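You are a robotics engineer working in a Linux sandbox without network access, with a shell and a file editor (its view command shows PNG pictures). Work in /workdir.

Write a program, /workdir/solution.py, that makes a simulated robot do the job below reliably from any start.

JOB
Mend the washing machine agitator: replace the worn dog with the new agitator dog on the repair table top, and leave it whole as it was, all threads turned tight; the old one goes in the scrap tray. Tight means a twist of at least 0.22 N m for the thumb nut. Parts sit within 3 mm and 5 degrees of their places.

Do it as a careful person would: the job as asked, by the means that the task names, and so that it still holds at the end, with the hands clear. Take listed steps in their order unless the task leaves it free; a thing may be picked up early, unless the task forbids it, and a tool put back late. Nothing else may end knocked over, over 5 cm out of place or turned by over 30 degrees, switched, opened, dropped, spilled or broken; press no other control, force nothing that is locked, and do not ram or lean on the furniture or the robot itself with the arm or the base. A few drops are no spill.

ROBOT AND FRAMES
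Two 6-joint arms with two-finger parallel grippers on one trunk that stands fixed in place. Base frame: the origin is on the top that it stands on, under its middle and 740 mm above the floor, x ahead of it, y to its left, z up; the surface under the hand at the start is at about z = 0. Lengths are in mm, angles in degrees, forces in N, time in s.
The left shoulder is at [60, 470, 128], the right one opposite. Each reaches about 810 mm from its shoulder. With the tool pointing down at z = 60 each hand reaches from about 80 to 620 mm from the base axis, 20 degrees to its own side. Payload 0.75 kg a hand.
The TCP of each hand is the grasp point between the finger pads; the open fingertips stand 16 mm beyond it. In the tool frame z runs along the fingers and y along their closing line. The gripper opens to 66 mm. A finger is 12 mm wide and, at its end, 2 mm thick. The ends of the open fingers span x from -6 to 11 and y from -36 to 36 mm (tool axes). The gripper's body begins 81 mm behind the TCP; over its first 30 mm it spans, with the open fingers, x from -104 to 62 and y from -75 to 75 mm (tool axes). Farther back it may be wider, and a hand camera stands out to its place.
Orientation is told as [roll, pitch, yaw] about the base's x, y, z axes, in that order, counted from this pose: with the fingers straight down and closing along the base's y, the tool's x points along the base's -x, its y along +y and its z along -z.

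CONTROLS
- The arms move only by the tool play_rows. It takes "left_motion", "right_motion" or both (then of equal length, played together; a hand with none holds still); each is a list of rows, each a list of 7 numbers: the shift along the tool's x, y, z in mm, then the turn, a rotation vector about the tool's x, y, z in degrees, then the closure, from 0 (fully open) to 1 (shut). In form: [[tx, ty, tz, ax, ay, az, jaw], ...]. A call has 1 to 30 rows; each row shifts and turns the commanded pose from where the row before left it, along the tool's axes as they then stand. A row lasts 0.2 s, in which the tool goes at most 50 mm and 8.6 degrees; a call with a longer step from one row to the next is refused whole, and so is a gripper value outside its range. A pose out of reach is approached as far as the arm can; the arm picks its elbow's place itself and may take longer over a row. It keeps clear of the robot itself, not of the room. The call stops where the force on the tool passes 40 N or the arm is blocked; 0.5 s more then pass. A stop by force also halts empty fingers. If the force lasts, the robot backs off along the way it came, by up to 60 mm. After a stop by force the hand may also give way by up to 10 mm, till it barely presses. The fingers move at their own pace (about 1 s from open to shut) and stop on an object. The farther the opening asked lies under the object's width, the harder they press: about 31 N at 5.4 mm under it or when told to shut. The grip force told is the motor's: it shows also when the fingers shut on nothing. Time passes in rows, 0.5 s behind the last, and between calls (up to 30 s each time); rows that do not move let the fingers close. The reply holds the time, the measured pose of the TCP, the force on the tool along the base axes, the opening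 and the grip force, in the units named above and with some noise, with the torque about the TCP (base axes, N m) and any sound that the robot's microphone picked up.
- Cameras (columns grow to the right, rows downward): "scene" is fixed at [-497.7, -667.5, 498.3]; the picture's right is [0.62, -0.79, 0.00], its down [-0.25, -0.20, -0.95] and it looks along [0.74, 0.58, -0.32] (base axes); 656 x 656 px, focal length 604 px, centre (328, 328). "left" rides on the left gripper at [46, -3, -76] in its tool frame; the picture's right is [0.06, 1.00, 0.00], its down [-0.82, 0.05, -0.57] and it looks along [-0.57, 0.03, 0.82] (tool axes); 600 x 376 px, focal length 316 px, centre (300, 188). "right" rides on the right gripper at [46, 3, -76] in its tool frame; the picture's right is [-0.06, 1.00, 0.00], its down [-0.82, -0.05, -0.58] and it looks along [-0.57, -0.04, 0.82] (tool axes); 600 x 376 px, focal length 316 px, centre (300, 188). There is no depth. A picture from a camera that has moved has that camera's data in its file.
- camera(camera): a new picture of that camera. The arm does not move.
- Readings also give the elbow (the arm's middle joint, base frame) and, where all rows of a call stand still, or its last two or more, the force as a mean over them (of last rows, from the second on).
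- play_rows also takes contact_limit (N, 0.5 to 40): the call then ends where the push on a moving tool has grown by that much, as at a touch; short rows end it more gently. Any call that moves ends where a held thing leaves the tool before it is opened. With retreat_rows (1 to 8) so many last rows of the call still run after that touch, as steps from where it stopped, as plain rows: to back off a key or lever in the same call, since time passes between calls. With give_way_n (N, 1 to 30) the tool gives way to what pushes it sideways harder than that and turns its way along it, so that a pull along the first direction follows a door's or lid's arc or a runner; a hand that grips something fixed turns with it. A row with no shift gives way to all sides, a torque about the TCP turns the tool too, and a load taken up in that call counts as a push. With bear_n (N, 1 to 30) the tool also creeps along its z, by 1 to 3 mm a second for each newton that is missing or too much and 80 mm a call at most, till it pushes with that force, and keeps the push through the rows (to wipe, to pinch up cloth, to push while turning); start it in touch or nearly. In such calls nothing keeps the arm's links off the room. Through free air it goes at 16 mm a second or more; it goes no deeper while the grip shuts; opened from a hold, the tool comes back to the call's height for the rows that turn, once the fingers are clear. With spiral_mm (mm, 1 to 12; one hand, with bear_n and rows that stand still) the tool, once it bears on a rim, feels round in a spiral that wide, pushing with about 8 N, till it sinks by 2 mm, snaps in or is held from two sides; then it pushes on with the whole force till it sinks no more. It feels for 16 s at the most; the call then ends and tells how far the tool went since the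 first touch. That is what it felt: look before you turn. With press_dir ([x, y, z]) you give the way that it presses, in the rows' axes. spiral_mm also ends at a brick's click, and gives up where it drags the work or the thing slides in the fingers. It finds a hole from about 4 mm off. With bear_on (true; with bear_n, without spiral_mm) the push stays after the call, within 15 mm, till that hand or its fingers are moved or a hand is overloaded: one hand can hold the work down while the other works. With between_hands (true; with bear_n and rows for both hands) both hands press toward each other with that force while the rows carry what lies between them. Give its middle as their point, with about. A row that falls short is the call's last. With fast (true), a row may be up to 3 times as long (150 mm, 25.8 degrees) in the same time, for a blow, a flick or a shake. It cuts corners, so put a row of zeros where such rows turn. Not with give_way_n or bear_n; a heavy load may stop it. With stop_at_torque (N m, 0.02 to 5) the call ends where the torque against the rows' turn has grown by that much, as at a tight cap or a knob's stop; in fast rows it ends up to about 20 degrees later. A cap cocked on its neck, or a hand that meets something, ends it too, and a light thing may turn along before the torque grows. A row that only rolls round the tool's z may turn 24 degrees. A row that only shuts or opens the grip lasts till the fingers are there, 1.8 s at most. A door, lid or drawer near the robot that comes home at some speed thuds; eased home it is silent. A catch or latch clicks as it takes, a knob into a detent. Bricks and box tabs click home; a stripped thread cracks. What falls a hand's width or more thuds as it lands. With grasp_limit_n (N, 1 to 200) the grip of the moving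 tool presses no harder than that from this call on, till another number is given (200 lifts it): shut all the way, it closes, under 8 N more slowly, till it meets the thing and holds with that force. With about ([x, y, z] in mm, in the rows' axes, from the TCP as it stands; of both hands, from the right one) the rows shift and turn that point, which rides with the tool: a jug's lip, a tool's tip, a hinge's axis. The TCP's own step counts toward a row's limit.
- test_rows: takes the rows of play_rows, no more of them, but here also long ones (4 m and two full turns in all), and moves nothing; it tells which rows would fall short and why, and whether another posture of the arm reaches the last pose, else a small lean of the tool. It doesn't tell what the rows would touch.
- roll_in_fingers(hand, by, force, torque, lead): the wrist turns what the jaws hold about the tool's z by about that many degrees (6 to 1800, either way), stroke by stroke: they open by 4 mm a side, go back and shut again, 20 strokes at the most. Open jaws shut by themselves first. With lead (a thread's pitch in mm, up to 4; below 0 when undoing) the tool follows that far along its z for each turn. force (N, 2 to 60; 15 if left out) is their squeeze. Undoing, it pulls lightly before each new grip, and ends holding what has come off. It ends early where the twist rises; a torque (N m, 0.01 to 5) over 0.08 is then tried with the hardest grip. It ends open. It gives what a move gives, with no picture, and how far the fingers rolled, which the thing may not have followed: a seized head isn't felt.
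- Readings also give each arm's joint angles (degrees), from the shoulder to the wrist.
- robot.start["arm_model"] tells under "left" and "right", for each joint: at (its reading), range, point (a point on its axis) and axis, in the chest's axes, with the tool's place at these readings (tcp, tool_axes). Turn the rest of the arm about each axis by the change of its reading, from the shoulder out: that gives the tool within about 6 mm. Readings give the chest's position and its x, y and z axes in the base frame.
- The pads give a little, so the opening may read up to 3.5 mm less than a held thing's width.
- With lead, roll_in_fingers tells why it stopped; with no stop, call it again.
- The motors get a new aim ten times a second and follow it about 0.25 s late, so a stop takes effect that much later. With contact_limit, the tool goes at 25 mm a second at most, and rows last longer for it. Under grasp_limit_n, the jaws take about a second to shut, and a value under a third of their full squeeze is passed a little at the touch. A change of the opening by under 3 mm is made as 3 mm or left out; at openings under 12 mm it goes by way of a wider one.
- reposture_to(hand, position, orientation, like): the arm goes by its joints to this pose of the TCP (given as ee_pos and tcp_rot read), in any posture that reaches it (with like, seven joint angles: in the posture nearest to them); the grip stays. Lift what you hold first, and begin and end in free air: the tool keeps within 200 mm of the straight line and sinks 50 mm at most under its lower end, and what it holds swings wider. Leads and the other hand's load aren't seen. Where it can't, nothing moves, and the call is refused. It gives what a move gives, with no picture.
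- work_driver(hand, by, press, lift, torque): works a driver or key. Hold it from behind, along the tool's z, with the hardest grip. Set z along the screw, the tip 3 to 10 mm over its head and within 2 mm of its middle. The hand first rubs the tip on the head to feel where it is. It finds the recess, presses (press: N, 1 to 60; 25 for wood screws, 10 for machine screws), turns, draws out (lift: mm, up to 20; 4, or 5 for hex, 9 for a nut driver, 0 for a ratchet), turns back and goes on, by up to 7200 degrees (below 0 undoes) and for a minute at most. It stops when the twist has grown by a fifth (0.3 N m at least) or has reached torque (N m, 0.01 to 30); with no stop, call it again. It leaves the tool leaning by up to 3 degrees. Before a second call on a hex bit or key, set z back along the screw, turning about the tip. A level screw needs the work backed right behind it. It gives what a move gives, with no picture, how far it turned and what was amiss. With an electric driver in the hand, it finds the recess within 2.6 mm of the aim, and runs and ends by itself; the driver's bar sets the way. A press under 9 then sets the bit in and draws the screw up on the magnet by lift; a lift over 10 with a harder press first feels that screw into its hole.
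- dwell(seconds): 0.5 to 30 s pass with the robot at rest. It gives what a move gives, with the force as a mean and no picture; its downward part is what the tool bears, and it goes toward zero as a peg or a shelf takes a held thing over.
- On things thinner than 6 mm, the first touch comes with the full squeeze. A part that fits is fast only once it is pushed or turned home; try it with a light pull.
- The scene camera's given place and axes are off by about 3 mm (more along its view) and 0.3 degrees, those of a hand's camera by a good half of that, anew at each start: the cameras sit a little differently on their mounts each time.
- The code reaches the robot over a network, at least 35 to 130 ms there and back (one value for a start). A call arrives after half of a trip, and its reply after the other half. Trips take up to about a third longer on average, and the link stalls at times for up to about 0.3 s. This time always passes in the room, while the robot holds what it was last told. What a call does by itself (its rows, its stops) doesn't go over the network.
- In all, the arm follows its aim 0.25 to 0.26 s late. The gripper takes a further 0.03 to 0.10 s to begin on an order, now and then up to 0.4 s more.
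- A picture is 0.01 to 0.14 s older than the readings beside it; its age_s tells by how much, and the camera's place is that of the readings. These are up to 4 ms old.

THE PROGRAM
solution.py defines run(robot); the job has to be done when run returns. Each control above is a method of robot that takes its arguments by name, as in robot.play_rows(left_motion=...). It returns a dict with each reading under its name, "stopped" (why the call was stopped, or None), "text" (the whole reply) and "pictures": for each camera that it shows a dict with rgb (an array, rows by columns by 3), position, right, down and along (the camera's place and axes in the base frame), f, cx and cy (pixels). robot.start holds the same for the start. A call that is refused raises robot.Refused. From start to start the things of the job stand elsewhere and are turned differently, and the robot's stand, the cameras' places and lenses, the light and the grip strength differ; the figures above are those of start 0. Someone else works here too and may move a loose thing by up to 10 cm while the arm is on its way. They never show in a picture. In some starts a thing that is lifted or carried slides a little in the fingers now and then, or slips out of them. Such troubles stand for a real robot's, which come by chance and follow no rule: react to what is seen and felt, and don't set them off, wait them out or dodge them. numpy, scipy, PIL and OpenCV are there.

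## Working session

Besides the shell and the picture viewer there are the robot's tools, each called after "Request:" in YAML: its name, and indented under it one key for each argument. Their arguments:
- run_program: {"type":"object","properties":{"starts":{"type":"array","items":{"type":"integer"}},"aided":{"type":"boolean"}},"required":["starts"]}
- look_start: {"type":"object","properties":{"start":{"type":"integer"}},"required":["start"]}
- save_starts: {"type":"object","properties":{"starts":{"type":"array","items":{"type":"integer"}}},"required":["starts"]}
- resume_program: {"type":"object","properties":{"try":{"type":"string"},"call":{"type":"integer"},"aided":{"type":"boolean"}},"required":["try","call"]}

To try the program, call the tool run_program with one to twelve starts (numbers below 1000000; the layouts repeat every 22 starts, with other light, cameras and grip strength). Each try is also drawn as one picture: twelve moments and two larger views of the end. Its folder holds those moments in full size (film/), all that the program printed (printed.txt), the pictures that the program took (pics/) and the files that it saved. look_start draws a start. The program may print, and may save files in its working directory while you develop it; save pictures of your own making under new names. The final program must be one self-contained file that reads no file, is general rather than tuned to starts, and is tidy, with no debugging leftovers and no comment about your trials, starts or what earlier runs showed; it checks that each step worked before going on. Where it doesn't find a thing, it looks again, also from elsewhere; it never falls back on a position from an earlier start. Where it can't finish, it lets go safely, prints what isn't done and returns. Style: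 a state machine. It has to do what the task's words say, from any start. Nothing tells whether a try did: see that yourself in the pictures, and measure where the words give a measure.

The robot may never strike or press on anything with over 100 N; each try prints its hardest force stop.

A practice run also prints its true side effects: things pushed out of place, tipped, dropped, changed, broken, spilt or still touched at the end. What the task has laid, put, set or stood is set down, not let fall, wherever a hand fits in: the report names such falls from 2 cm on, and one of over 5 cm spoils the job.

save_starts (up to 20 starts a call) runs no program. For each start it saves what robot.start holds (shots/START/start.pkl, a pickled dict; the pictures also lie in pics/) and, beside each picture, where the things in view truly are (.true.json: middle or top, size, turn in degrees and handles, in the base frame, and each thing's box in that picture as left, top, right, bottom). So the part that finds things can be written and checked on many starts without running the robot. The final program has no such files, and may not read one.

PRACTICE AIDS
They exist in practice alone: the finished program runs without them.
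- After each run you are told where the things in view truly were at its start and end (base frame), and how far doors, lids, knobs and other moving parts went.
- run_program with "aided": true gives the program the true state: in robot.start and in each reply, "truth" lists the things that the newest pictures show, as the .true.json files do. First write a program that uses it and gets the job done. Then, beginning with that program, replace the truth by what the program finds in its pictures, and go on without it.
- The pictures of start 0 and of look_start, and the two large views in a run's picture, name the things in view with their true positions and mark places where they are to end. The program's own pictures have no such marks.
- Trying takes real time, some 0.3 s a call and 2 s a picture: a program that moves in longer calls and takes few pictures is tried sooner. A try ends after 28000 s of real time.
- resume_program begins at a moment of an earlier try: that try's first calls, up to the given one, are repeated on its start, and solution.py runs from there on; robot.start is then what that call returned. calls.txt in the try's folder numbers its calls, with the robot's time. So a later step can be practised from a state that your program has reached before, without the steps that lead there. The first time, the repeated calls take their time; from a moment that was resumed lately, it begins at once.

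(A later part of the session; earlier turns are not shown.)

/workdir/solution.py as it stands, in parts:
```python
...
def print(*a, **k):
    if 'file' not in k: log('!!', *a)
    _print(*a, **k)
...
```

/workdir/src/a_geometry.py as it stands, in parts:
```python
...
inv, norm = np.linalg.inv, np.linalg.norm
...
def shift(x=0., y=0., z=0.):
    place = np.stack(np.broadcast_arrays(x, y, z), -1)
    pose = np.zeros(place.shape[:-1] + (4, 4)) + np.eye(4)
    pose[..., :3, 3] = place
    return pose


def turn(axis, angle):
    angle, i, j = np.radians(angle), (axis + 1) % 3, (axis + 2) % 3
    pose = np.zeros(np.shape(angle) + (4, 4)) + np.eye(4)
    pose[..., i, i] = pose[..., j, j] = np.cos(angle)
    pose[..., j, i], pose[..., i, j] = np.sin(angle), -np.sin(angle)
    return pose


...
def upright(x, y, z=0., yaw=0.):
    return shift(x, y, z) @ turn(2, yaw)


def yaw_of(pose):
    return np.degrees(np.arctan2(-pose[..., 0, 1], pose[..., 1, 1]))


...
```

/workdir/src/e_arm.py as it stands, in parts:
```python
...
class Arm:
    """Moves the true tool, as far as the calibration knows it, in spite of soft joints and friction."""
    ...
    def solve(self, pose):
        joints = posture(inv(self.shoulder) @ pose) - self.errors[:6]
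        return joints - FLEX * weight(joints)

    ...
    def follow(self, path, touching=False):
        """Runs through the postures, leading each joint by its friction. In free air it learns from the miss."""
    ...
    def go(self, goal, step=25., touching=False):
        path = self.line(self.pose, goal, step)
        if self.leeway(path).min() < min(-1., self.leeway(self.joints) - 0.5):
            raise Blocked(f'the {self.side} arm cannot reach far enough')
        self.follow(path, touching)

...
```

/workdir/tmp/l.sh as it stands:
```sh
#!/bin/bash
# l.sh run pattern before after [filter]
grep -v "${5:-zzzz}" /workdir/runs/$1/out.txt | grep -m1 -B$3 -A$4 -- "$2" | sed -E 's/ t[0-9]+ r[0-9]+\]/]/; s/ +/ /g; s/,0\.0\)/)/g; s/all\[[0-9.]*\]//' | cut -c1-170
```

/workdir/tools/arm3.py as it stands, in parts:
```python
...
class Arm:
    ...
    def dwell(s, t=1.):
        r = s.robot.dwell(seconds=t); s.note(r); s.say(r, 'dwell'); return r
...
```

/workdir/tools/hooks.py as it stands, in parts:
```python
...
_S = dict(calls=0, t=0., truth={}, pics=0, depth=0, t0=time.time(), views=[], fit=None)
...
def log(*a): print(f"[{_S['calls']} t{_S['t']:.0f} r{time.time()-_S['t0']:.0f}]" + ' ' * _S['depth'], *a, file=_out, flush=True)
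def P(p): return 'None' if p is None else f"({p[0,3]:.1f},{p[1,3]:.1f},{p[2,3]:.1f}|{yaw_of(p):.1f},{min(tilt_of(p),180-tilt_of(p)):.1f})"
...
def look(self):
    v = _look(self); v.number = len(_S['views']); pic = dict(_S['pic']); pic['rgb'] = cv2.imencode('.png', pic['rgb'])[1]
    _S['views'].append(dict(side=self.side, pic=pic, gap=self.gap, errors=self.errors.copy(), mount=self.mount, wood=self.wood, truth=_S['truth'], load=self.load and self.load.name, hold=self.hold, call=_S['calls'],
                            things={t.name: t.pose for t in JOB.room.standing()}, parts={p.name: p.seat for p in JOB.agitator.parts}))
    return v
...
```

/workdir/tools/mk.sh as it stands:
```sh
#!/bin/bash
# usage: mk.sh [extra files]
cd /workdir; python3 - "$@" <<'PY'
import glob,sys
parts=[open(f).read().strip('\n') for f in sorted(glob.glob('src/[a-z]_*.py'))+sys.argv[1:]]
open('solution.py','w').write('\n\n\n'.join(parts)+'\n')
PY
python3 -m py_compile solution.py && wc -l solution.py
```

```bash
cd /workdir; tmp/l.sh 037_start103 'STATE NUT_ON' 0 60; echo; tmp/l.sh 037_start105 'STATE CUP_OFF' 0 50
```

```text
[570] STATE NUT_ON cpu 53 mem 385
[570] screw_on 
[571] fly right (252.4,-102.2,245.0|64.6) -> miss [ 1.15 0.2 -0.45] q [61. 12. 71. 1. 97. -6.]
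[572] sight agitator (252.4,-102.2,-0.4|154.6) 14.0 1.0 -> True (252.7,-102.2,-0.3|154.6) T(255,-102,0|-117,0) #97 e0.90 c0.58 
[572] approach nut 
[573] grip 48.0 -> 47.8 (253.5,-102.0,244.6|65.0,0.3)
[576] fly right (164.4,-596.6,57.6|60.0) -> miss [-2.66 4. 1.07] q [ -52. -29. 151. 2. 58. -114.]
[577] sight nut (164.4,-596.6,2.6|120.0) 14.0 1.0 -> True (164.7,-597.2,3.1|120.0) T(165,-598,0|-60,0) #98 e0.69 c0.96 
[579] settle (164.7,-597.2,51.1|60.0) 1.5 3.0 -> [ 0.61 -0.5 0.63 -0.45 0.23 0.19]
[581] >> right hand out of reach, approached as far as the arm can: row 1 (row 1: the arm would meet the robot's body; short by 5.0 mm and 0.0 degrees)
[581] !! While trying to screw the nut tight: the right arm was stopped: out of reach.
[581] recover 
[582] grip 43.9 -> 43.8 (260.5,470.5,359.1|0.1,0.1)
[583] grip 66.0 -> 65.8 (260.5,470.5,359.1|0.1,0.1)
[584] grip 59.8 -> 59.1 (165.8,-598.1,47.3|59.8,0.5)
[586] grip 66.0 -> 65.5 (165.4,-597.3,54.2|59.7,0.3)
[586] locate agitator
[588] fly right (258.5,-113.9,321.8|-40.0,15.0) -> miss [ 0.17 -1.46 0.21] q [ 52. 12. 57. 18. 109. 95.]
[589] sight agitator (252.7,-102.2,-0.3|154.6) 67.0 1.0 -> True (252.2,-101.8,-0.2|154.6) T(255,-102,0|-117,0) #99 e0.94 c0.79 
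[589] STATE NUT_ON cpu 54 mem 385
[589] screw_on 
[590] fly right (252.2,-101.8,245.0|64.6) -> miss [ 0.7 -2.27 0.9 ] q [61. 11. 72. 2. 96. -5.]
[591] sight agitator (252.2,-101.8,-0.2|154.6) 14.0 1.0 -> True (252.6,-102.1,-0.4|154.6) T(255,-102,0|-117,0) #100 e0.93 c0.54 
[591] approach nut 
[592] grip 48.0 -> 47.8 (253.0,-103.9,246.0|64.5,0.4)
[595] fly right (164.7,-597.2,58.1|60.0) -> miss [-0.28 -1.84 2.57] q [ -52. -28. 150. 1. 58. -114.]
[596] sight nut (164.7,-597.2,3.1|120.0) 14.0 1.0 -> True (164.6,-597.7,4.6|120.0) T(165,-598,0|-60,0) #101 e0.65 c0.92 
[599] settle (164.6,-597.7,52.6|60.0) 1.5 3.0 -> [ 1.09 0.63 -0.46 -0.05 -0.3 -0.02]
[600] >> right hand out of reach, approached as far as the arm can: row 1 (row 1: the arm would meet the robot's body; short by 4.0 mm and 0.0 degrees)
[600] !! While trying to screw the nut tight: the right arm was stopped: out of reach.
[600] recover 
[601] grip 66.0 -> 65.8 (260.8,470.6,359.1|0.1,0.1)
[602] grip 59.8 -> 59.5 (164.8,-598.8,48.1|60.2,0.3)
[604] grip 66.0 -> 65.3 (163.0,-596.7,55.9|60.2,0.2)
[604] locate agitator
[606] fly right (258.5,-113.8,321.7|-40.0,15.0) -> miss [-0.41 -0.15 2.8 ] q [ 53. 12. 57. 18. 110. 96.]
[607] sight agitator (252.6,-102.1,-0.4|154.6) 67.0 1.0 -> True (252.3,-101.7,-0.3|154.6) T(255,-102,0|-117,0) #102 e0.92 c0.81 
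[607] STATE NUT_ON cpu 55 mem 385
[607] screw_on 
[608] fly right (252.3,-101.7,245.0|64.6) -> miss [1.74 0.74 2.9 ] q [61. 12. 71. 2. 97. -5.]
[609] sight agitator (252.3,-101.7,-0.3|154.6) 14.0 1.0 -> True (252.5,-101.9,-0.2|154.6) T(255,-102,0|-117,0) #103 e0.92 c0.58 
[609] approach nut 
[610] grip 48.0 -> 47.8 (253.9,-100.8,245.6|64.5,0.8)
[613] fly right (164.6,-597.7,59.6|60.0) -> miss [-2.49 -0.87 0.61] q [ -52. -28. 150. 1. 58. -114.]
[614] sight nut (164.6,-597.7,4.6|120.0) 14.0 1.0 -> True (164.3,-598.0,4.8|120.0) T(165,-598,0|-60,0) #104 e0.69 c0.90 
[615] settle (164.3,-598.0,52.8|60.0) 1.5 3.0 -> [-1.14 0.97 -0.93 0.01 0.24 0.09]
[616] >> right hand out of reach, approached as far as the arm can: row 1 (row 1: the arm would meet the robot's body; short by 4.0 mm and 0.0 degrees)
[616] !! While trying to screw the nut tight: the right arm was stopped: out of reach.
[616] recover 
[617] grip 66.0 -> 65.8 (260.9,470.6,359.0|0.1,0.2)
[618] grip 59.8 -> 59.1 (165.1,-598.0,48.3|60.1,0.7)
[620] grip 66.0 -> 65.1 (163.9,-596.7,55.8|60.1,0.7)
[620] locate agitator
[622] fly right (258.4,-113.6,321.9|-40.0,15.0) -> miss [0.49 2.75 5.51] q [ 53. 13. 55. 18. 110. 96.]
[623] sight agitator (252.5,-101.9,-0.2|154.6) 67.0 1.0 -> True (252.2,-101.8,-0.3|154.6) T(255,-102,0|-117,0) #105 e0.93 c0.83 
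[623] STATE NUT_ON cpu 57 mem 385
[623] screw_on 
[624] fly right (252.2,-101.8,245.0|64.6) -> miss [-0.39 -0.58 4.26] q [61. 11. 72. 2. 96. -6.]
[625] sight agitator (252.2,-101.8,-0.3|154.6) 14.0 1.0 -> True (252.4,-102.2,-0.3|154.6) T(255,-102,0|-117,0) #106 e0.89 c0.52 
[625] approach nut 
[626] grip 48.0 -> 47.6 (252.3,-103.5,249.3|64.6,1.0)

[54] STATE CUP_OFF cpu 23 mem 296
[54] take_off cup
[54] approach cup 
[55] grip 54.0 -> 54.1 (259.5,469.4,361.0|0.1,0.1)
[56] fly right (260.0,-470.0,360.0|-0.0) -> miss [ 2.03 -0.89 -1.57] q [ 0. -23. 88. -1. 115. -1.]
[57] fly left (86.4,197.0,294.4|-150.0,30.0) -> miss [ 3.09 -0.77 -1.83] q [-64. -19. 103. -23. 97. 84.]
[58] sight agitator (82.5,194.7,0.0|-0.0) 14.0 1.0 -> True (82.9,194.3,-0.0|0.0) T(83,201,0|-91,0) #23 e0.78 c0.20 
[60] settle (86.8,196.6,261.4|-150.0,30.0) 1.5 3.0 -> [-0.26 -0.53 0.93 0.32 0.32 -0.31]
[65] lower (86.8,196.6,233.4|-150.0,30.0) 7.0 -> 0.3 at (86.8,195.5,233.7|-150.0,30.0) F 2.2
[66] sight agitator (82.9,194.3,-0.0|0.0) 14.0 0.0 -> True (83.9,194.5,0.3|-0.0) T(83,201,0|-91,0) #24 e0.74 c0.25 all[0.74, 0.74]
[68] settle (87.8,196.7,233.7|-150.0,30.0) 0.7 -> [ 0.27 -0.19 0.1 -0.23 0.07 0.07]
[69] >> heard: pop
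[69] grip 0.0 -> 28.8 (87.7,196.9,233.8|-150.0,30.1)
[69] lift left
[70] >> heard: snap
[77] pull 25.0 -> False F 6.6 (90.4,198.9,233.9|-149.7,29.2)
[77] !! While trying to take off the cup: the cup is stuck.
[77] recover 
[77] release left
[79] grip 54.0 -> 53.8 (90.7,198.4,233.7|-149.6,29.2)
[81] grip 65.8 -> 65.6 (90.2,198.4,293.9|-149.8,29.1)
[82] grip 66.0 -> 65.6 (90.2,198.4,294.0|-149.8,29.1)
[83] grip 66.0 -> 65.9 (261.1,-470.9,359.7|0.0,0.1)
[83] mounted cup
[84] fly left (127.3,266.1,343.2|-120.0,15.0) -> miss [-1. 0.48 0.62] q [-61. -28. 96. -6. 107. 55.]
[85] sight agitator (83.9,194.5,0.3|-0.0) 20.0 -> True (85.5,195.7,-0.4|-0.0) T(86,202,0|-91,0) #25 e0.77 c0.53 
[85] gauge cup -> 0.5 seat 161.0 T(86,202,161|-91,0) #25 e0.85 c0.90 
[85] STATE CUP_OFF cpu 24 mem 296
[85] take_off cup
[85] approach cup 
[86] grip 54.0 -> 53.8 (126.0,266.8,343.8|-119.9,14.8)
[87] fly left (89.4,198.0,294.4|-150.0,30.0) -> miss [ 0.9 -1.29 -0.01] q [-63. -19. 102. -23. 97. 84.]
[88] sight agitator (85.5,195.7,-0.4|-0.0) 14.0 1.0 -> True (85.8,195.7,-0.2|-0.0) T(86,202,0|-91,0) #26 e0.82 c0.19 
[90] settle (89.7,198.0,261.2|-150.0,30.0) 1.5 3.0 -> [ 1.2 -0.51 0.51 -0.05 -0.28 -0.01]
[95] lower (89.7,198.0,233.2|-150.0,30.0) 7.0 -> 0.4 at (90.0,196.1,233.6|-150.0,30.1) F 1.6
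[96] sight agitator (85.8,195.7,-0.2|-0.0) 14.0 0.0 -> True (86.6,195.5,0.3|-0.0) T(86,202,0|-91,0) #27 e0.76 c0.25 all[0.76, 0.76]
[100] settle (90.5,197.7,233.7|-150.0,30.0) 0.7 -> [-0.04 -0.53 0.37 -0.11 -0.22 0.06]
[101] grip 0.0 -> 28.8 (89.9,198.0,233.9|-150.0,29.8)
[101] lift left
[109] pull 25.0 -> False F 6.5 (91.9,199.1,234.2|-150.1,29.2)
[109] !! While trying to take off the cup: the cup is stuck.
[109] recover 
[109] release left
[111] grip 54.0 -> 53.8 (92.2,199.0,234.1|-150.1,29.1)
[113] grip 65.8 -> 65.6 (92.1,198.2,295.0|-150.1,29.2)
[114] grip 66.0 -> 65.6 (92.1,198.2,295.0|-150.1,29.2)
[115] grip 66.0 -> 65.9 (260.6,-470.9,359.9|0.0,0.1)
[115] mounted cup
[116] fly left (130.0,267.1,343.2|-120.0,15.0) -> miss [-0.01 0.07 -1.46] q [-60. -28. 96. -6. 107. 56.]
[117] sight agitator (86.6,195.5,0.3|-0.0) 20.0 -> True (87.4,196.5,-0.4|-0.0) T(88,203,0|-92,0) #28 e0.75 c0.54 
[117] gauge cup -> 0.5 seat 161.0 T(88,203,161|-92,0) #28 e0.86 c0.89 
```

```bash
cd /workdir; for f in runs/03[3-7]*/out.txt; do echo -n "$(basename $(dirname $f)) "; awk '/STATE CUP_OFF/{p=1} /STATE SLIDE_OUT/{p=0} p' $f | grep -E 'heard|grip 0|pull' | head -9 | sed -E 's/^\[([0-9]+) t[0-9]+ r[0-9]+\] +/\1 /; s/>> heard: //; s/grip 0.0 -> ([0-9.]+) \(.*\|(.*)\)/G\1[\2]/; s/pull 25.0 -> (\w+) F ([-0-9.]+).*/\1 \2/' | tr '\n' ';'; echo; done | cut -c1-200 | grep -v '^03[456]'; tmp/l.sh 037_start103 'STATE NUT_OFF' 0 90 | grep -A8 'set_down'
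```

```text
033_start0 68 G27.9[-29.8,0.1];69 pop;70 True -3.6;
033_start1 68 G28.8[-120.0,14.9];69 pop;71 True -3.4;87 G28.4[-119.7,14.7];90 True -3.5;
033_start14 70 pop;70 G28.6[-150.2,15.0];72 True -4.1;
033_start15 68 G28.6[60.0,0.3];70 pop;71 True -3.7;
033_start18 65 G28.6[60.0,0.4];66 pop;67 True -3.3;
033_start19 66 G28.5[150.2,15.2];68 pop;68 True -2.6;
033_start2 65 G28.8[150.0,15.1];66 pop;68 True -3.6;
033_start20 65 G28.1[-90.0,0.0];66 pop;67 True -3.9;
033_start34 67 G28.0[-149.8,14.9];69 pop;70 True -4.7;
033_start35 66 G28.7[149.8,14.6];67 pop;69 True -3.9;
033_start4 67 G28.3[0.0,14.7];68 pop;69 True -4.7;
033_start43 69 G28.6[150.5,30.0];71 pop;72 True -4.0;
037_start100 69 G27.8[-150.3,14.9];72 pop;72 True -4.3;
037_start101 70 G28.8[149.7,15.0];71 pop;72 True -3.9;
037_start102 71 G28.7[-150.5,14.6];72 pop;73 True -3.8;
037_start103 68 G28.6[60.1,0.4];69 pop;71 True -6.2;
037_start104 67 G28.4[-60.0,0.2];68 pop;70 True -4.3;
037_start105 69 pop;69 G28.8[-150.0,30.1];70 snap;77 False 6.6;101 G28.8[-150.0,29.8];109 False 6.5;130 G28.5[-150.0,29.9];138 False 8.1;159 G28.5[-150.1,29.8];
037_start106 68 pop;68 G28.7[60.0,0.2];70 True -4.4;
037_start107 69 pop;69 G28.5[150.2,15.1];72 True -4.4;
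037_start108 65 G28.2[0.1,14.9];66 pop;68 True -3.6;
037_start109 69 G28.6[149.6,30.0];70 pop;72 True -4.6;
037_start110 70 G27.9[89.9,0.7];72 pop;73 True -3.3;
037_start111 70 G28.6[-150.5,14.8];71 pop;72 True -4.3;
[227] set_down right (165.0,-600.0,0.0|120.0)
[229] fly right (164.7,-600.9,54.4|30.1,0.3) -> miss [-0.61 0.18 1.12] q [-53. -26. 150. 2. 56. -85.]
[230] behold nut change [ 0.04 0. 0.15 -0.01 0.34 -0. ] hold [-0.6 0.72 19.56] (164.3,-599.8,36.0|119.8,0.4) T(164,-601,35|-60,0) #47 e0.74 c0.85 
[240] lower (164.6,-601.0,4.6|30.1,0.6) 3.0 -> 14.6 at (164.9,-599.6,19.2|30.0,0.7) F 26.8
[240] release right
[242] grip 48.0 -> 47.8 (164.8,-597.7,21.1|30.0,0.7)
[244] sight nut (165.3,-598.6,-0.4|120.0) 14.0 1.0 -> True (164.4,-596.6,2.6|120.0) T(165,-598,0|-60,0) #48 e0.70 c0.98 
[244] STATE RETAINER_OFF cpu 33 mem 385
[244] take_off retainer
--
[264] set_down right (140.0,-275.0,0.0|-0.0)
[266] fly right (140.4,-275.5,59.6|30.0,0.3) -> miss [-2.39 -3.61 1.31] q [ 67. -18. 143. 2. 56. 35.]
[267] behold retainer change [ 0.02 -0. -0.03 -0.02 0.05 -0. ] hold [ 0.04 0.69 24.55] (137.5,-278.6,36.3|-0.0,0.2) T(139,-278,37|-116,0) #52 e0.94 c0.68 
[276] lower (140.4,-275.4,9.6|30.0,0.3) 3.0 -> 14.4 at (141.1,-275.5,24.0|29.9,0.2) F 20.0
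[276] release right
[278] grip 51.0 -> 51.0 (140.4,-276.2,24.4|30.1,0.3)
[280] sight retainer (140.7,-275.0,-0.6|-0.1) 14.0 1.0 -> True (139.7,-276.0,-0.7|-0.1) T(141,-275,0|-116,0) #53 e0.90 c0.80 
[280] STATE SLEEVE_OFF cpu 35 mem 385
[280] take_off sleeve
```

View /workdir/runs/037_start105/film.png

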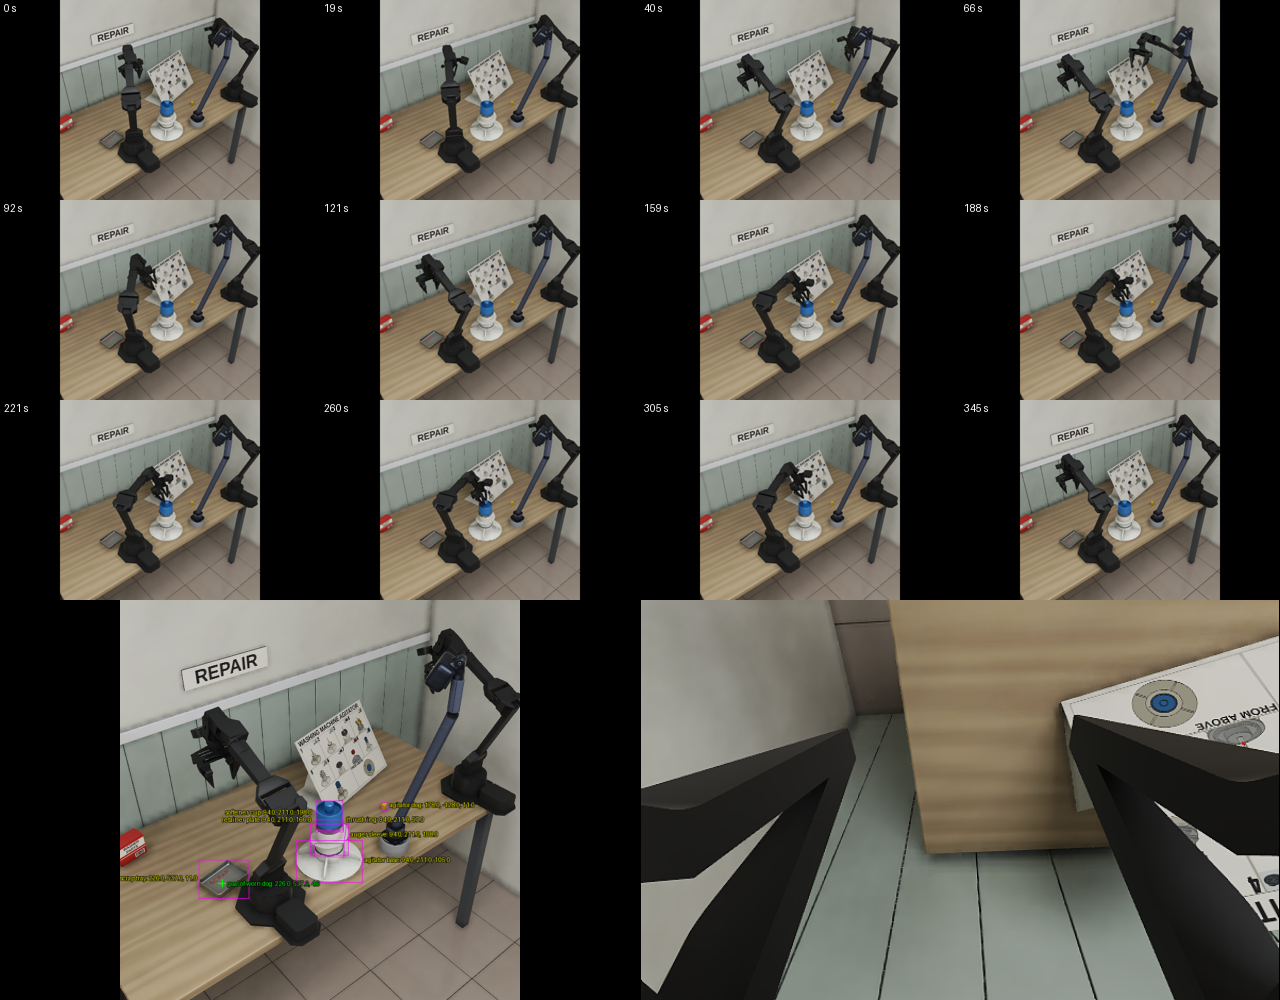

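```bash
cd /workdir; ls runs/037_start105/ | tr '\n' ' '; cat > tmp/x1.py <<'EOF'
def TT():
    return ' '.join(f"{k[:6]} {np.round(o['centre'],1).tolist()} t{o['tilt']}" for k,o in _S['truth'].items() if k in ('agitator base','softener cup'))
def pull(self, force):
    start = self.pose
    for height in range(3, 40, 3):
        self.follow(self.solve(shift(z=height) @ start)[None], touching=True)
        self.look(); log('step', height, P(self.pose), 'F', self.lift, TT())
    self.go(start, 2, touching=True)
    raise Halt
Arm.pull = pull
RESUME=('037_start105',85)
EOF
tools/mk.sh tools/hooks.py tmp/x1.py
```

```text
calls.txt film film.png fits out.txt pics printed.txt snap_0_CALIBRATE.pkl snap_117_CUP_OFF.pkl snap_146_CUP_OFF.pkl snap_175_CUP_OFF.pkl snap_205_CUP_OFF.pkl snap_45_SURVEY.pkl snap_54_CUP_OFF.pkl snap_85_CUP_OFF.pkl solution.py views.pkl 1959 solution.py
```

Request:
resume_program:
  try: "037_start105"
  call: 85
  aided: true

```text
start 105: the program ran to its end; ended at 207 s after 39 calls; force stops 0; side effects: ag cup is still touched; picture: runs/038_start105/film.png
truly, at the start (base frame, mm): agitator base middle [83.0, 201.0, 105.0], turned -91.0 degrees; thrust ring middle [83.0, 201.0, 57.0], turned -91.0 degrees; agitator dog middle [178.0, -128.0, 11.0], turned 33.0 degrees; auger sleeve middle [83.0, 201.0, 108.0], turned -91.0 degrees; retainer plate middle [83.0, 201.0, 166.0], turned -91.0 degrees; softener cup middle [83.0, 201.0, 198.0], turned -91.0 degrees; scrap top [226.0, 537.0, 4.0], turned -78.0 degrees; scrap tray middle [226.0, 537.0, 11.0], turned -78.0 degrees; leaflet middle [416.0, -114.0, 133.0], turned -75.0 degrees
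truly, at the end (base frame, mm): agitator base middle [89.0, 204.0, 105.0], turned -91.0 degrees; thrust ring middle [89.0, 204.0, 57.0], turned -91.0 degrees; agitator dog middle [178.0, -128.0, 11.0], turned 33.0 degrees; auger sleeve middle [89.0, 204.0, 108.0], turned -91.0 degrees; retainer plate middle [89.0, 204.0, 166.0], turned -91.0 degrees; softener cup middle [89.0, 204.0, 198.0], turned -91.0 degrees; scrap top [226.0, 537.0, 4.0], turned -78.0 degrees; scrap tray middle [226.0, 537.0, 11.0], turned -78.0 degrees
```

```bash
cd /workdir; d=$(ls -d runs/038*); echo $d; grep -E 'step|heard|grip' $d/out.txt | cut -c1-200
```

```text
runs/038_start105
[86 t180 r131]   grip 54.0 -> 53.8 (126.0,267.0,343.6|-119.9,14.8)
[97 t192 r142]   grip 0.0 -> 28.8 (90.3,198.1,233.2|-150.5,30.0)
[99 t193 r144]   step 3 (90.5,198.4,233.1|-150.7,29.9) F -8.8 agitat [86.0, 203.0, 105.0] t0 soften [86.0, 203.0, 198.0] t0
[101 t194 r146]   step 6 (91.3,200.2,233.7|-150.5,29.3) F -12.9 agitat [87.0, 205.0, 105.0] t0 soften [87.0, 205.0, 198.0] t0
[103 t194 r148]   step 9 (91.4,202.3,235.2|-150.7,29.1) F -12.3 agitat [87.0, 208.0, 107.0] t1 soften [87.0, 207.0, 199.0] t1
[105 t195 r150]   step 12 (91.7,202.0,237.0|-150.5,29.0) F -18.0 agitat [87.0, 208.0, 109.0] t1 soften [87.0, 207.0, 202.0] t1
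[107 t196 r152]   step 15 (91.7,201.8,240.7|-150.7,29.0) F -18.3 agitat [87.0, 208.0, 112.0] t1 soften [87.0, 207.0, 205.0] t1
[109 t197 r154]   step 18 (91.7,201.7,243.4|-150.8,29.0) F -17.1 agitat [88.0, 207.0, 115.0] t1 soften [88.0, 206.0, 208.0] t1
[111 t198 r157]   step 21 (92.8,201.4,246.2|-150.1,28.7) F -16.8 agitat [89.0, 208.0, 118.0] t1 soften [88.0, 207.0, 210.0] t1
[113 t199 r160]   step 24 (92.4,202.1,249.2|-150.4,28.8) F -17.5 agitat [88.0, 208.0, 121.0] t1 soften [88.0, 207.0, 214.0] t1
[115 t200 r162]   step 27 (92.7,201.7,251.6|-150.3,28.8) F -17.8 agitat [88.0, 208.0, 123.0] t1 soften [88.0, 207.0, 216.0] t1
[117 t201 r164]   step 30 (92.7,201.7,254.8|-150.4,28.8) F -17.9 agitat [89.0, 208.0, 126.0] t1 soften [88.0, 206.0, 219.0] t1
[119 t202 r166]   step 33 (92.9,201.5,257.8|-150.4,28.8) F -17.8 agitat [89.0, 208.0, 129.0] t1 soften [89.0, 206.0, 222.0] t1
[121 t202 r168]   step 36 (92.6,202.0,260.2|-150.2,28.7) F -17.5 agitat [88.0, 208.0, 132.0] t1 soften [88.0, 207.0, 225.0] t1
[123 t203 r170]   step 39 (92.2,201.7,264.2|-150.4,28.7) F -17.9 agitat [88.0, 208.0, 136.0] t1 soften [88.0, 207.0, 228.0] t1
```

```bash
cd /workdir; grep -l "is stuck" runs/*/out.txt | tr '\n' ' '; cat > tmp/x1.py <<'EOF'
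def TT():
    return ' '.join(f"{k[:6]} {np.round(o['centre'],1).tolist()} t{o['tilt']}" for k,o in _S['truth'].items() if k in ('agitator base','softener cup'))
def pull(self, force):
    start = self.pose; self.heard.clear()
    cup = start @ self.hold
    pivot = upright(*cup[:3, 3], yaw_of(start)) @ shift(z=10)
    def at(up, rock, axis=0): return shift(z=up) @ pivot @ turn(axis, rock) @ inv(pivot) @ start
    for up, rock in ((3, 0), (3, 1.5), (3, -1.5), (3, 3), (3, -3), (3, 5), (3, -5), (3, 7), (3, -7), (3, 0)):
        self.follow(self.solve(at(up, rock))[None], touching=True)
        self.look(); log('step', up, rock, P(self.pose), 'F', self.lift, TT())
        if self.heard: break
    raise Halt
Arm.pull = pull
RESUME=('037_start105',85)
EOF
tools/mk.sh tools/hooks.py tmp/x1.py
```

```text
runs/029_start6/out.txt runs/030_start12/out.txt runs/035_start3/out.txt runs/037_start105/out.txt 1962 solution.py
```

Request:
resume_program:
  try: "037_start105"
  call: 85
  aided: true

```text
start 105: the program ran to its end; ended at 206 s after 35 calls; force stops 0; side effects: ag cup is still touched; picture: runs/039_start105/film.png
truly, at the start (base frame, mm): agitator base middle [83.0, 201.0, 105.0], turned -91.0 degrees; thrust ring middle [83.0, 201.0, 57.0], turned -91.0 degrees; agitator dog middle [178.0, -128.0, 11.0], turned 33.0 degrees; auger sleeve middle [83.0, 201.0, 108.0], turned -91.0 degrees; retainer plate middle [83.0, 201.0, 166.0], turned -91.0 degrees; softener cup middle [83.0, 201.0, 198.0], turned -91.0 degrees; scrap top [226.0, 537.0, 4.0], turned -78.0 degrees; scrap tray middle [226.0, 537.0, 11.0], turned -78.0 degrees; leaflet middle [416.0, -114.0, 133.0], turned -75.0 degrees
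truly, at the end (base frame, mm): agitator base middle [90.0, 199.0, 105.0], turned -93.0 degrees; thrust ring middle [90.0, 199.0, 57.0], turned -93.0 degrees; agitator dog middle [178.0, -128.0, 11.0], turned 33.0 degrees; auger sleeve middle [90.0, 199.0, 108.0], turned -93.0 degrees; retainer plate middle [90.0, 199.0, 166.0], turned -93.0 degrees; softener cup middle [90.0, 199.0, 198.0], turned -93.0 degrees; scrap top [226.0, 537.0, 4.0], turned -78.0 degrees; scrap tray middle [226.0, 537.0, 11.0], turned -78.0 degrees
```

```bash
cd /workdir; d=$(ls -d runs/0* | tail -1); echo $d; grep -E 'step|heard|grip' $d/out.txt | cut -c1-200
```

```text
runs/039_start105
[86 t180 r2]   grip 54.0 -> 53.8 (125.7,267.1,343.7|-119.9,14.8)
[100 t196 r23]   grip 0.0 -> 28.8 (90.0,198.2,234.0|-150.3,29.7)
[102 t197 r27]   step 3 0 (90.6,199.5,234.1|-150.5,29.3) F -11.4 agitat [87.0, 204.0, 105.0] t0 soften [87.0, 204.0, 198.0] t0
[104 t198 r32]   step 3 1.5 (90.9,199.9,234.2|-150.4,29.2) F -0.2 agitat [87.0, 204.0, 105.0] t0 soften [87.0, 204.0, 198.0] t0
[106 t198 r37]   step 3 -1.5 (91.6,197.7,235.3|-150.7,29.3) F -3.4 agitat [87.0, 203.0, 106.0] t0 soften [88.0, 202.0, 199.0] t0
[108 t199 r41]   step 3 3 (91.2,198.6,235.5|-149.6,29.5) F 1.4 agitat [88.0, 202.0, 106.0] t0 soften [87.0, 203.0, 199.0] t0
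[110 t200 r44]   step 3 -3 (92.5,195.4,236.8|-150.7,29.5) F -4.2 agitat [88.0, 202.0, 107.0] t1 soften [88.0, 200.0, 200.0] t1
[112 t201 r49]   step 3 5 (89.8,201.8,235.6|-149.6,29.9) F 3.1 agitat [87.0, 204.0, 106.0] t1 soften [86.0, 205.0, 199.0] t1
[114 t202 r54]   step 3 -5 (93.4,192.8,236.8|-150.6,29.7) F -3.6 agitat [88.0, 200.0, 107.0] t1 soften [89.0, 198.0, 200.0] t1
[116 t204 r59]   step 3 7 (88.8,203.3,234.5|-149.5,30.2) F 2.5 agitat [85.0, 206.0, 106.0] t0 soften [85.0, 206.0, 199.0] t0
[118 t205 r65]   step 3 -7 (94.7,190.6,237.3|-151.2,30.1) F -3.5 agitat [89.0, 199.0, 108.0] t2 soften [90.0, 196.0, 201.0] t2
[120 t206 r70]   step 3 0 (93.9,194.5,234.6|-149.8,29.7) F 0.6 agitat [90.0, 199.0, 105.0] t0 soften [90.0, 199.0, 198.0] t0
```

```bash
cd /workdir; cat > tmp/x1.py <<'EOF'
def TT():
    return ' '.join(f"{k[:6]} {np.round(o['centre'],1).tolist()} t{o['tilt']}" for k,o in _S['truth'].items() if k in ('agitator base','softener cup'))
def pull(self, force):
    start = self.pose; self.heard.clear()
    for up in (10, 15, 20, 26, 32):
        self.follow(self.solve(shift(z=up) @ start)[None], touching=True)
        self.look(); log('step', up, P(self.pose), 'F', self.lift, TT())
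        if self.heard: break
        self.go(start, 2, touching=True)
        self.look(); log('step back', P(self.pose), 'F', self.lift, TT())
    raise Halt
Arm.pull = pull
RESUME=('037_start105',85)
EOF
tools/mk.sh tools/hooks.py tmp/x1.py; for r in 029_start6 030_start12 035_start3; do tmp/l.sh $r 'is stuck' 5 0; done
```

```text
1961 solution.py
[72] settle (250.8,19.2,232.7|-90.0,15.0) 0.7 -> [-0.78 0.56 0.61 -0.18 0.66 -0.05]
[73] grip 0.0 -> 28.7 (250.9,18.0,233.9|-90.1,15.7)
[73] lift left
[74] >> heard: pop
[75] pull 10.0 -> False F 5.0 (251.0,19.2,235.1|-90.1,15.7)
[75] !! While trying to take off the cup: the cup is stuck.
[65] >> heard: pop
[65] grip 0.0 -> 28.0 (198.0,10.2,233.6|-150.3,15.0)
[65] lift left
[66] >> heard: snap
[73] pull 25.0 -> False F 3.9 (200.3,10.5,233.4|-150.0,14.8)
[73] !! While trying to take off the cup: the cup is stuck.
[67] >> heard: pop
[67] grip 0.0 -> 28.5 (106.4,228.2,234.7|-150.1,15.0)
[67] lift left
[68] >> heard: snap
[75] pull 25.0 -> False F 1.4 (107.6,229.8,234.7|-150.0,14.7)
[75] !! While trying to take off the cup: the cup is stuck.
```

Request:
resume_program:
  try: "037_start105"
  call: 85
  aided: true

```text
start 105: the program ran to its end; ended at 200 s after 28 calls; force stops 0; side effects: ag cup is still touched; picture: runs/040_start105/film.png
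truly, at the start (base frame, mm): agitator base middle [83.0, 201.0, 105.0], turned -91.0 degrees; thrust ring middle [83.0, 201.0, 57.0], turned -91.0 degrees; agitator dog middle [178.0, -128.0, 11.0], turned 33.0 degrees; auger sleeve middle [83.0, 201.0, 108.0], turned -91.0 degrees; retainer plate middle [83.0, 201.0, 166.0], turned -91.0 degrees; softener cup middle [83.0, 201.0, 198.0], turned -91.0 degrees; scrap top [226.0, 537.0, 4.0], turned -78.0 degrees; scrap tray middle [226.0, 537.0, 11.0], turned -78.0 degrees; leaflet middle [416.0, -114.0, 133.0], turned -75.0 degrees
truly, at the end (base frame, mm): agitator base middle [88.0, 205.0, 105.0], turned -92.0 degrees; thrust ring middle [88.0, 205.0, 57.0], turned -92.0 degrees; agitator dog middle [178.0, -128.0, 11.0], turned 33.0 degrees; auger sleeve middle [88.0, 205.0, 108.0], turned -92.0 degrees; retainer plate middle [88.0, 205.0, 166.0], turned -92.0 degrees; softener cup middle [84.0, 201.0, 231.0], turned -92.0 degrees; scrap top [226.0, 537.0, 4.0], turned -78.0 degrees; scrap tray middle [226.0, 537.0, 11.0], turned -78.0 degrees
```

```bash
cd /workdir; d=$(ls -d runs/0* | tail -1); echo $d; grep -E 'step|heard|grip' $d/out.txt | cut -c1-200
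```

```text
runs/040_start105
[86 t180 r2]   grip 54.0 -> 53.8 (125.7,267.1,343.7|-119.9,14.8)
[95 t189 r16]   grip 0.0 -> 28.8 (89.9,198.1,233.3|-149.9,30.1)
[97 t190 r20]   step 10 (90.7,201.3,233.8|-150.2,29.3) F -16.8 agitat [87.0, 207.0, 106.0] t1 soften [87.0, 206.0, 199.0] t1
[99 t191 r24]   step back (91.4,200.4,233.3|-149.7,29.4) F 5.2 agitat [87.0, 205.0, 105.0] t0 soften [87.0, 205.0, 198.0] t0
[101 t192 r28]   step 15 (91.0,202.4,237.1|-150.2,29.2) F -17.9 agitat [86.0, 210.0, 109.0] t1 soften [87.0, 208.0, 202.0] t1
[103 t193 r32]   step back (91.9,200.3,233.2|-150.0,29.3) F 6.5 agitat [88.0, 204.0, 105.0] t0 soften [88.0, 204.0, 198.0] t0
[105 t194 r36]   step 20 (91.2,201.9,244.1|-150.0,28.9) F -16.1 agitat [87.0, 208.0, 116.0] t1 soften [87.0, 207.0, 209.0] t1
[107 t196 r42]   step back (93.9,200.1,233.3|-149.7,29.4) F 4.2 agitat [90.0, 205.0, 105.0] t0 soften [90.0, 205.0, 198.0] t0
[109 t197 r45]   step 26 (91.7,201.9,249.7|-150.2,28.9) F -17.5 agitat [88.0, 209.0, 122.0] t1 soften [88.0, 207.0, 215.0] t1
[110 t199 r50]   >> heard: pop
[111 t199 r52]   step back (91.5,199.5,234.7|-149.8,29.5) F 5.2 agitat [88.0, 205.0, 105.0] t0 soften [88.0, 204.0, 199.0] t0
[113 t200 r55]   step 32 (87.5,197.0,265.4|-149.8,29.9) F -3.1 agitat [88.0, 205.0, 105.0] t0 soften [84.0, 201.0, 231.0] t1
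```

```bash
cd /workdir; for r in 030_start12 035_start3; do echo $r; awk '/STATE CUP_OFF/{p=1} /STATE SLIDE_OUT/{p=0} p' runs/$r/out.txt | grep -E 'heard|grip 0|pull|!!' | head -12| cut -c1-120; done; for f in runs/03[3-7]*/out.txt; do if grep -q 'STATE SLIDE_BACK' $f; then echo -n "$(basename $(dirname $f)) "; awk '/STATE CUP_ON/{p=1} p' $f | grep -E 'heard|grip 0|press_cup|STATE|release|gauge' | sed -E 's/^\[([0-9]+) t[0-9]+ r[0-9]+\] +/\1 /; s/>> heard: //; s/grip 0.0 -> ([0-9.]+) \(.*\|(.*)\)/G/; s/press_cup \w+ -> F ([-0-9.]+).*/P\1/; s/STATE (\w+).*/\1/; s/release.*/R/; s/gauge cup -> ([-0-9.a-zA-Z]+).*/h\1/' | tr '\n' ';'; echo; fi; done | cut -c1-210
```

```text
030_start12
[65 t161 r265]    >> heard: pop
[65 t161 r265]   grip 0.0 -> 28.0 (198.0,10.2,233.6|-150.3,15.0)
[66 t162 r269]    >> heard: snap
[73 t169 r298]   pull 25.0 -> False F 3.9 (200.3,10.5,233.4|-150.0,14.8)
[73 t169 r298] !! While trying to take off the cup: the cup is stuck.
[91 t190 r340]   grip 0.0 -> 28.0 (199.9,10.3,231.5|-150.2,15.0)
[95 t193 r353]    >> heard: pop
[95 t193 r353]   pull 25.0 -> True F -5.1 (198.9,10.6,241.7|-150.0,15.2)
[99 t198 r366]    >> heard: thud, thud
[99 t198 r366] !! While trying to take off the cup: the cup has left the fingers.
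[135 t309 r545] !! While trying to take off the cup: the cup cannot be found.
[173 t433 r718] !! While trying to take off the cup: the cup cannot be found.
035_start3
[67 t167 r236]    >> heard: pop
[67 t167 r236]   grip 0.0 -> 28.5 (106.4,228.2,234.7|-150.1,15.0)
[68 t168 r237]    >> heard: snap
[75 t175 r257]   pull 25.0 -> False F 1.4 (107.6,229.8,234.7|-150.0,14.7)
[75 t175 r257] !! While trying to take off the cup: the cup is stuck.
[99 t204 r296]   grip 0.0 -> 28.4 (108.1,229.7,234.9|-150.0,14.8)
[100 t205 r298]    >> heard: pop
[101 t206 r301]   pull 25.0 -> True F -3.6 (107.9,228.9,241.2|-149.9,14.8)
033_start0 740 CUP_ON;760 G;784 snap;784 P16.7;784 R;788 gauge  cup -> 0.25 seat 161.0 T(231,-248,161|-104,0) #124 e0.97 c0.82 all[0.97];788 SLIDE_BACK;799 G;803 R;
033_start1 721 CUP_ON;741 G;765 snap;765 P15.0;765 R;769 gauge  cup -> 0.75 seat 161.0 T(201,225,161|-85,0) #122 e0.96 c0.79 all[0.96];769 SLIDE_BACK;780 G;783 R;
033_start14 689 CUP_ON;703 CUP_ON;719 G;747 snap;747 P14.8;747 R;751 gauge  cup -> 0.25 seat 161.0 T(200,215,161|-124,0) #119 e0.98 c0.77 all[0.98];751 SLIDE_BACK;761 G;764 R;
033_start15 696 CUP_ON;711 G;737 snap;737 P14.8;737 R;741 gauge  cup -> 0.5 seat 161.0 T(236,-130,161|-117,0) #116 e0.90 c0.85 all[0.9];741 SLIDE_BACK;751 G;755 R;
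033_start19 660 CUP_ON;677 G;702 snap;702 P14.9;702 R;706 gauge  cup -> 0.5 seat 161.0 T(232,-158,161|-98,0) #115 e0.96 c0.83 all[0.96];706 SLIDE_BACK;720 G;724 R;
033_start2 648 CUP_ON;668 G;689 snap;689 P15.2;689 R;693 gauge  cup -> 0.25 seat 161.0 T(180,-268,161|-94,0) #114 e0.95 c0.74 all[0.95];693 SLIDE_BACK;697 SLIDE_BACK;700 SLIDE_BACK;703 SLIDE_BACK;705 SLIDE_BACK
033_start20 619 CUP_ON;633 G;656 snap;656 P13.7;656 R;660 gauge  cup -> 0.25 seat 161.0 T(186,254,161|-108,0) #110 e0.95 c0.80 all[0.95];660 SLIDE_BACK;672 G;675 R;
033_start34 704 CUP_ON;724 G;754 snap;754 P15.6;754 R;758 gauge  cup -> 0.5 seat 161.0 T(276,89,161|-106,0) #117 e0.95 c0.79 all[0.95];758 SLIDE_BACK;770 G;774 R;
033_start35 623 CUP_ON;639 G;661 snap;661 P19.8;661 R;665 gauge  cup -> 0.0 seat 161.0 T(160,-275,161|-118,0) #110 e0.97 c0.78 all[0.97];665 SLIDE_BACK;675 G;677 R;
033_start4 731 CUP_ON;748 G;772 snap;772 P12.0;772 R;776 gauge  cup -> 0.25 seat 161.0 T(187,-219,161|-128,0) #128 e0.99 c0.77 all[0.99];776 SLIDE_BACK;787 G;790 R;
033_start43 660 CUP_ON;678 G;701 snap;701 P15.8;701 R;705 gauge  cup -> 0.5 seat 161.0 T(205,-149,161|-86,0) #116 e0.96 c0.81 all[0.96];705 SLIDE_BACK;717 G;721 R;
034_start16 676 CUP_ON;693 G;721 snap;721 P14.1;721 R;725 gauge  cup -> 0.5 seat 161.0 T(202,221,161|-75,0) #121 e0.99 c0.78 all[0.99];725 SLIDE_BACK;739 G;741 R;
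034_start18 719 CUP_ON;738 G;766 snap;766 P15.3;766 R;770 gauge  cup -> 0.0 seat 161.0 T(264,-143,161|-56,0) #120 e0.97 c0.83 all[0.97];770 SLIDE_BACK;783 G;787 R;
034_start2 675 CUP_ON;694 G;714 snap;714 P14.6;714 R;718 gauge  cup -> 0.25 seat 161.0 T(177,-268,161|-92,0) #121 e0.96 c0.73 all[0.96];718 SLIDE_BACK;730 G;733 R;
034_start7 700 CUP_ON;715 G;741 snap;741 P16.1;741 R;745 gauge  cup -> 0.0 seat 161.0 T(200,246,161|-81,0) #125 e0.97 c0.78 all[0.97];745 SLIDE_BACK;
035_start12 734 CUP_ON;753 G;772 R;792 G;821 snap;821 P16.3;821 R;825 gauge  cup -> 0.25 seat 161.0 T(274,91,161|-97,0) #128 e0.96 c0.81 all[0.96];825 SLIDE_BACK;838 G;842 R;
035_start13 725 CUP_ON;744 G;765 snap;765 P17.4;765 R;769 gauge  cup -> 0.0 seat 161.0 T(163,-275,161|-118,0) #120 e0.96 c0.85 all[0.96];769 SLIDE_BACK;782 G;786 R;
035_start6 837 CUP_ON;859 G;886 snap;886 P14.9;886 R;890 gauge  cup -> 0.0 seat 161.0 T(225,76,161|-86,0) #136 e0.90 c0.84 all[0.9];890 SLIDE_BACK;902 G;906 R;
036_start1 836 CUP_ON;855 G;875 snap;877 P9.0;877 R;881 gauge  cup -> 0.75 seat 161.0 T(222,245,161|-88,0) #144 e0.97 c0.78 all[0.97];881 SLIDE_BACK;892 G;894 R;
036_start12 849 CUP_ON;870 G;896 snap;896 P16.9;896 R;900 gauge  cup -> 0.5 seat 161.0 T(276,90,161|-97,0) #138 e0.99 c0.75 all[0.99];900 SLIDE_BACK;912 G;916 R;
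036_start15 1074 CUP_ON;1089 G;1103 R;1124 G;1150 snap;1150 P13.1;1150 R;1154 gauge  cup -> 0.0 seat 161.0 T(264,-100,161|-132,0) #179 e0.94 c0.80 all[0.94];1154 SLIDE_BACK;1169 G;1172 R;
036_start9 802 CUP_ON;820 G;844 snap;844 P14.9;844 R;848 gauge  cup -> 0.0 seat 161.0 T(260,-93,161|-72,0) #132 e0.96 c0.79 all[0.96];848 SLIDE_BACK;859 G;863 R;
037_start100 680 CUP_ON;698 G;725 snap;725 P18.2;725 R;729 gauge  cup -> 0.5 seat 161.0 T(276,98,161|-107,0) #115 e0.96 c0.80 all[0.96];729 SLIDE_BACK;744 G;746 R;
037_start101 654 CUP_ON;674 G;698 snap;698 P18.1;698 R;702 gauge  cup -> 0.0 seat 161.0 T(165,-276,161|-117,0) #115 e0.99 c0.78 all[0.99];702 SLIDE_BACK;715 G;719 R;
037_start102 694 CUP_ON;710 G;736 snap;736 P15.5;736 R;740 gauge  cup -> 0.25 seat 161.0 T(211,175,161|-125,0) #122 e0.98 c0.79 all[0.98];740 SLIDE_BACK;755 G;759 R;
037_start104 677 CUP_ON;690 CUP_ON;707 G;724 R;739 G;769 snap;769 P19.2;769 R;773 gauge  cup -> 0.0 seat 161.0 T(204,221,161|-66,0) #130 e0.98 c0.79 all[0.98];773 SLIDE_BACK;788 G;791 R;
037_start106 704 CUP_ON;721 G;744 snap;744 P14.4;744 R;748 gauge  cup -> -0.25 seat 161.0 T(249,-232,161|-56,0) #120 e0.97 c0.81 all[0.97];748 SLIDE_BACK;762 G;766 R;
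037_start107 677 CUP_ON;695 G;720 snap;720 P13.1;720 R;724 gauge  cup -> 0.5 seat 161.0 T(230,-131,161|-94,0) #115 e0.96 c0.78 all[0.96];724 SLIDE_BACK;736 G;740 R;
037_start108 629 CUP_ON;651 G;677 snap;677 P16.2;677 R;681 gauge  cup -> 0.25 seat 161.0 T(184,250,161|-109,0) #110 e0.91 c0.79 all[0.91];681 SLIDE_BACK;693 G;697 R;
037_start109 677 CUP_ON;697 G;723 snap;723 P17.2;723 R;727 gauge  cup -> 0.25 seat 161.0 T(191,-164,161|-86,0) #119 e0.97 c0.78 all[0.97];727 SLIDE_BACK;742 G;746 R;
037_start110 740 CUP_ON;758 G;785 snap;785 P15.3;785 R;789 gauge  cup -> 0.0 seat 161.0 T(249,-154,161|-105,0) #126 e0.93 c0.86 all[0.93];789 SLIDE_BACK;800 G;804 R;
037_start111 659 CUP_ON;678 G;703 snap;703 P15.4;703 R;707 gauge  cup -> 1.25 seat 161.0 T(203,230,161|-89,0) #117 e0.95 c0.73 all[0.95];707 SLIDE_BACK;719 G;723 R;
```

```bash
cd /workdir; sed -n 68,72p runs/037_start105/calls.txt | cut -c1-260; cat > tmp/raw.py <<'EOF'
import numpy as np, re
from scipy.spatial.transform import Rotation
def up(r, mm, side='left'):
    a,b,c=r[side+'_tcp_rot']; R=Rotation.from_euler('xyz',[a,b,c],degrees=True).as_matrix()@np.diag([-1.,1,-1])
    return [*(R.T@[0,0,mm]).tolist(),0,0,0,1.]
def show(robot,tag,r):
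    p=robot.camera(camera='left'); T=' '.join(f"{o['name'][:6]} {o['centre']}" for o in p.get('truth') or [] if o['name'] in('agitator base','softener cup'))
    print(tag,r['t'],r['left_ee_pos'],r['left_force'],r['left_finger_gap'],re.findall(r'heard: [\w, ]+',r['text']+p['text']),r['stopped'],T)
EOF
cat tmp/raw.py > solution.py; cat >> solution.py <<'EOF'
def run(robot):
    r=robot.play_rows(left_motion=[[0,0,0,0,0,0,1.]]); show(robot,'grip',r)
    for i in range(2): r=robot.dwell(seconds=1); show(robot,'dwell',r)
    for i in range(3): r=robot.play_rows(left_motion=[up(r,4)]); show(robot,'up',r)
EOF
```

```text
68 160.5 s play_rows
69 161.7 s play_rows
70 162.5 s play_rows
71 163.3 s play_rows
72 164.1 s play_rows
```

Request:
resume_program:
  try: "037_start105"
  call: 68
  aided: true

```text
start 105: the program ran to its end; ended at 168 s after 12 calls; force stops 0; side effects: ag cup is still touched; picture: runs/041_start105/film.png
truly, at the start (base frame, mm): agitator base middle [83.0, 201.0, 105.0], turned -91.0 degrees; thrust ring middle [83.0, 201.0, 57.0], turned -91.0 degrees; agitator dog middle [178.0, -128.0, 11.0], turned 33.0 degrees; auger sleeve middle [83.0, 201.0, 108.0], turned -91.0 degrees; retainer plate middle [83.0, 201.0, 166.0], turned -91.0 degrees; softener cup middle [83.0, 201.0, 198.0], turned -91.0 degrees; scrap top [226.0, 537.0, 4.0], turned -78.0 degrees; scrap tray middle [226.0, 537.0, 11.0], turned -78.0 degrees; leaflet middle [416.0, -114.0, 133.0], turned -75.0 degrees
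truly, at the end (base frame, mm): agitator base middle [83.0, 201.0, 105.0], turned -91.0 degrees; thrust ring middle [83.0, 201.0, 57.0], turned -91.0 degrees; agitator dog middle [178.0, -128.0, 11.0], turned 33.0 degrees; auger sleeve middle [83.0, 201.0, 108.0], turned -91.0 degrees; retainer plate middle [83.0, 201.0, 166.0], turned -91.0 degrees; softener cup middle [82.0, 202.0, 207.0], turned -92.0 degrees; scrap top [226.0, 537.0, 4.0], turned -78.0 degrees; scrap tray middle [226.0, 537.0, 11.0], turned -78.0 degrees
grip 161.7 [99.8, 211.5, 221.3] [-1.3, 0.6, -0.5] 28.8 ['heard: poptaken'] None agitat [83.0, 201.0, 105.0] soften [83.0, 201.0, 198.0]
dwell 163.4 [99.8, 211.4, 221.5] [-0.4, 1.6, -1.0] 28.8 [] None agitat [83.0, 201.0, 105.0] soften [83.0, 201.0, 198.0]
dwell 165.1 [99.8, 211.4, 221.6] [0.9, 1.1, -0.3] 28.8 [] None agitat [83.0, 201.0, 105.0] soften [83.0, 201.0, 198.0]
up 166.0 [100.0, 211.4, 223.4] [-0.5, 1.7, -4.3] 28.8 [] None agitat [83.0, 201.0, 105.0] soften [83.0, 201.0, 200.0]
up 166.9 [99.7, 211.7, 226.9] [0.5, 0.9, -4.4] 28.8 [] None agitat [83.0, 201.0, 105.0] soften [83.0, 201.0, 204.0]
up 167.8 [99.6, 212.0, 230.5] [0.1, -1.4, -3.9] 28.8 [] None agitat [83.0, 201.0, 105.0] soften [82.0, 202.0, 207.0]
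```

```bash
cd /workdir; cat tmp/raw.py > solution.py; cat >> solution.py <<'EOF'
def run(robot):
    r=robot.start
    for h,back in ((15,0),(25,0),(35,0),(49,0),(80,60),(120,100)):
        rows=[up(r,h)]+([up(r,-back)] if back else [])
        r=robot.play_rows(left_motion=rows,**({'fast':True} if h>50 else {})); show(robot,f'up {h}',r)
        if 'pop' in r['text']: break
        r=robot.play_rows(left_motion=[up(r,-(h-back)/15)]*15); show(robot,'down',r)
        if 'pop' in r['text']: break
EOF
```

```text
(no output)
```

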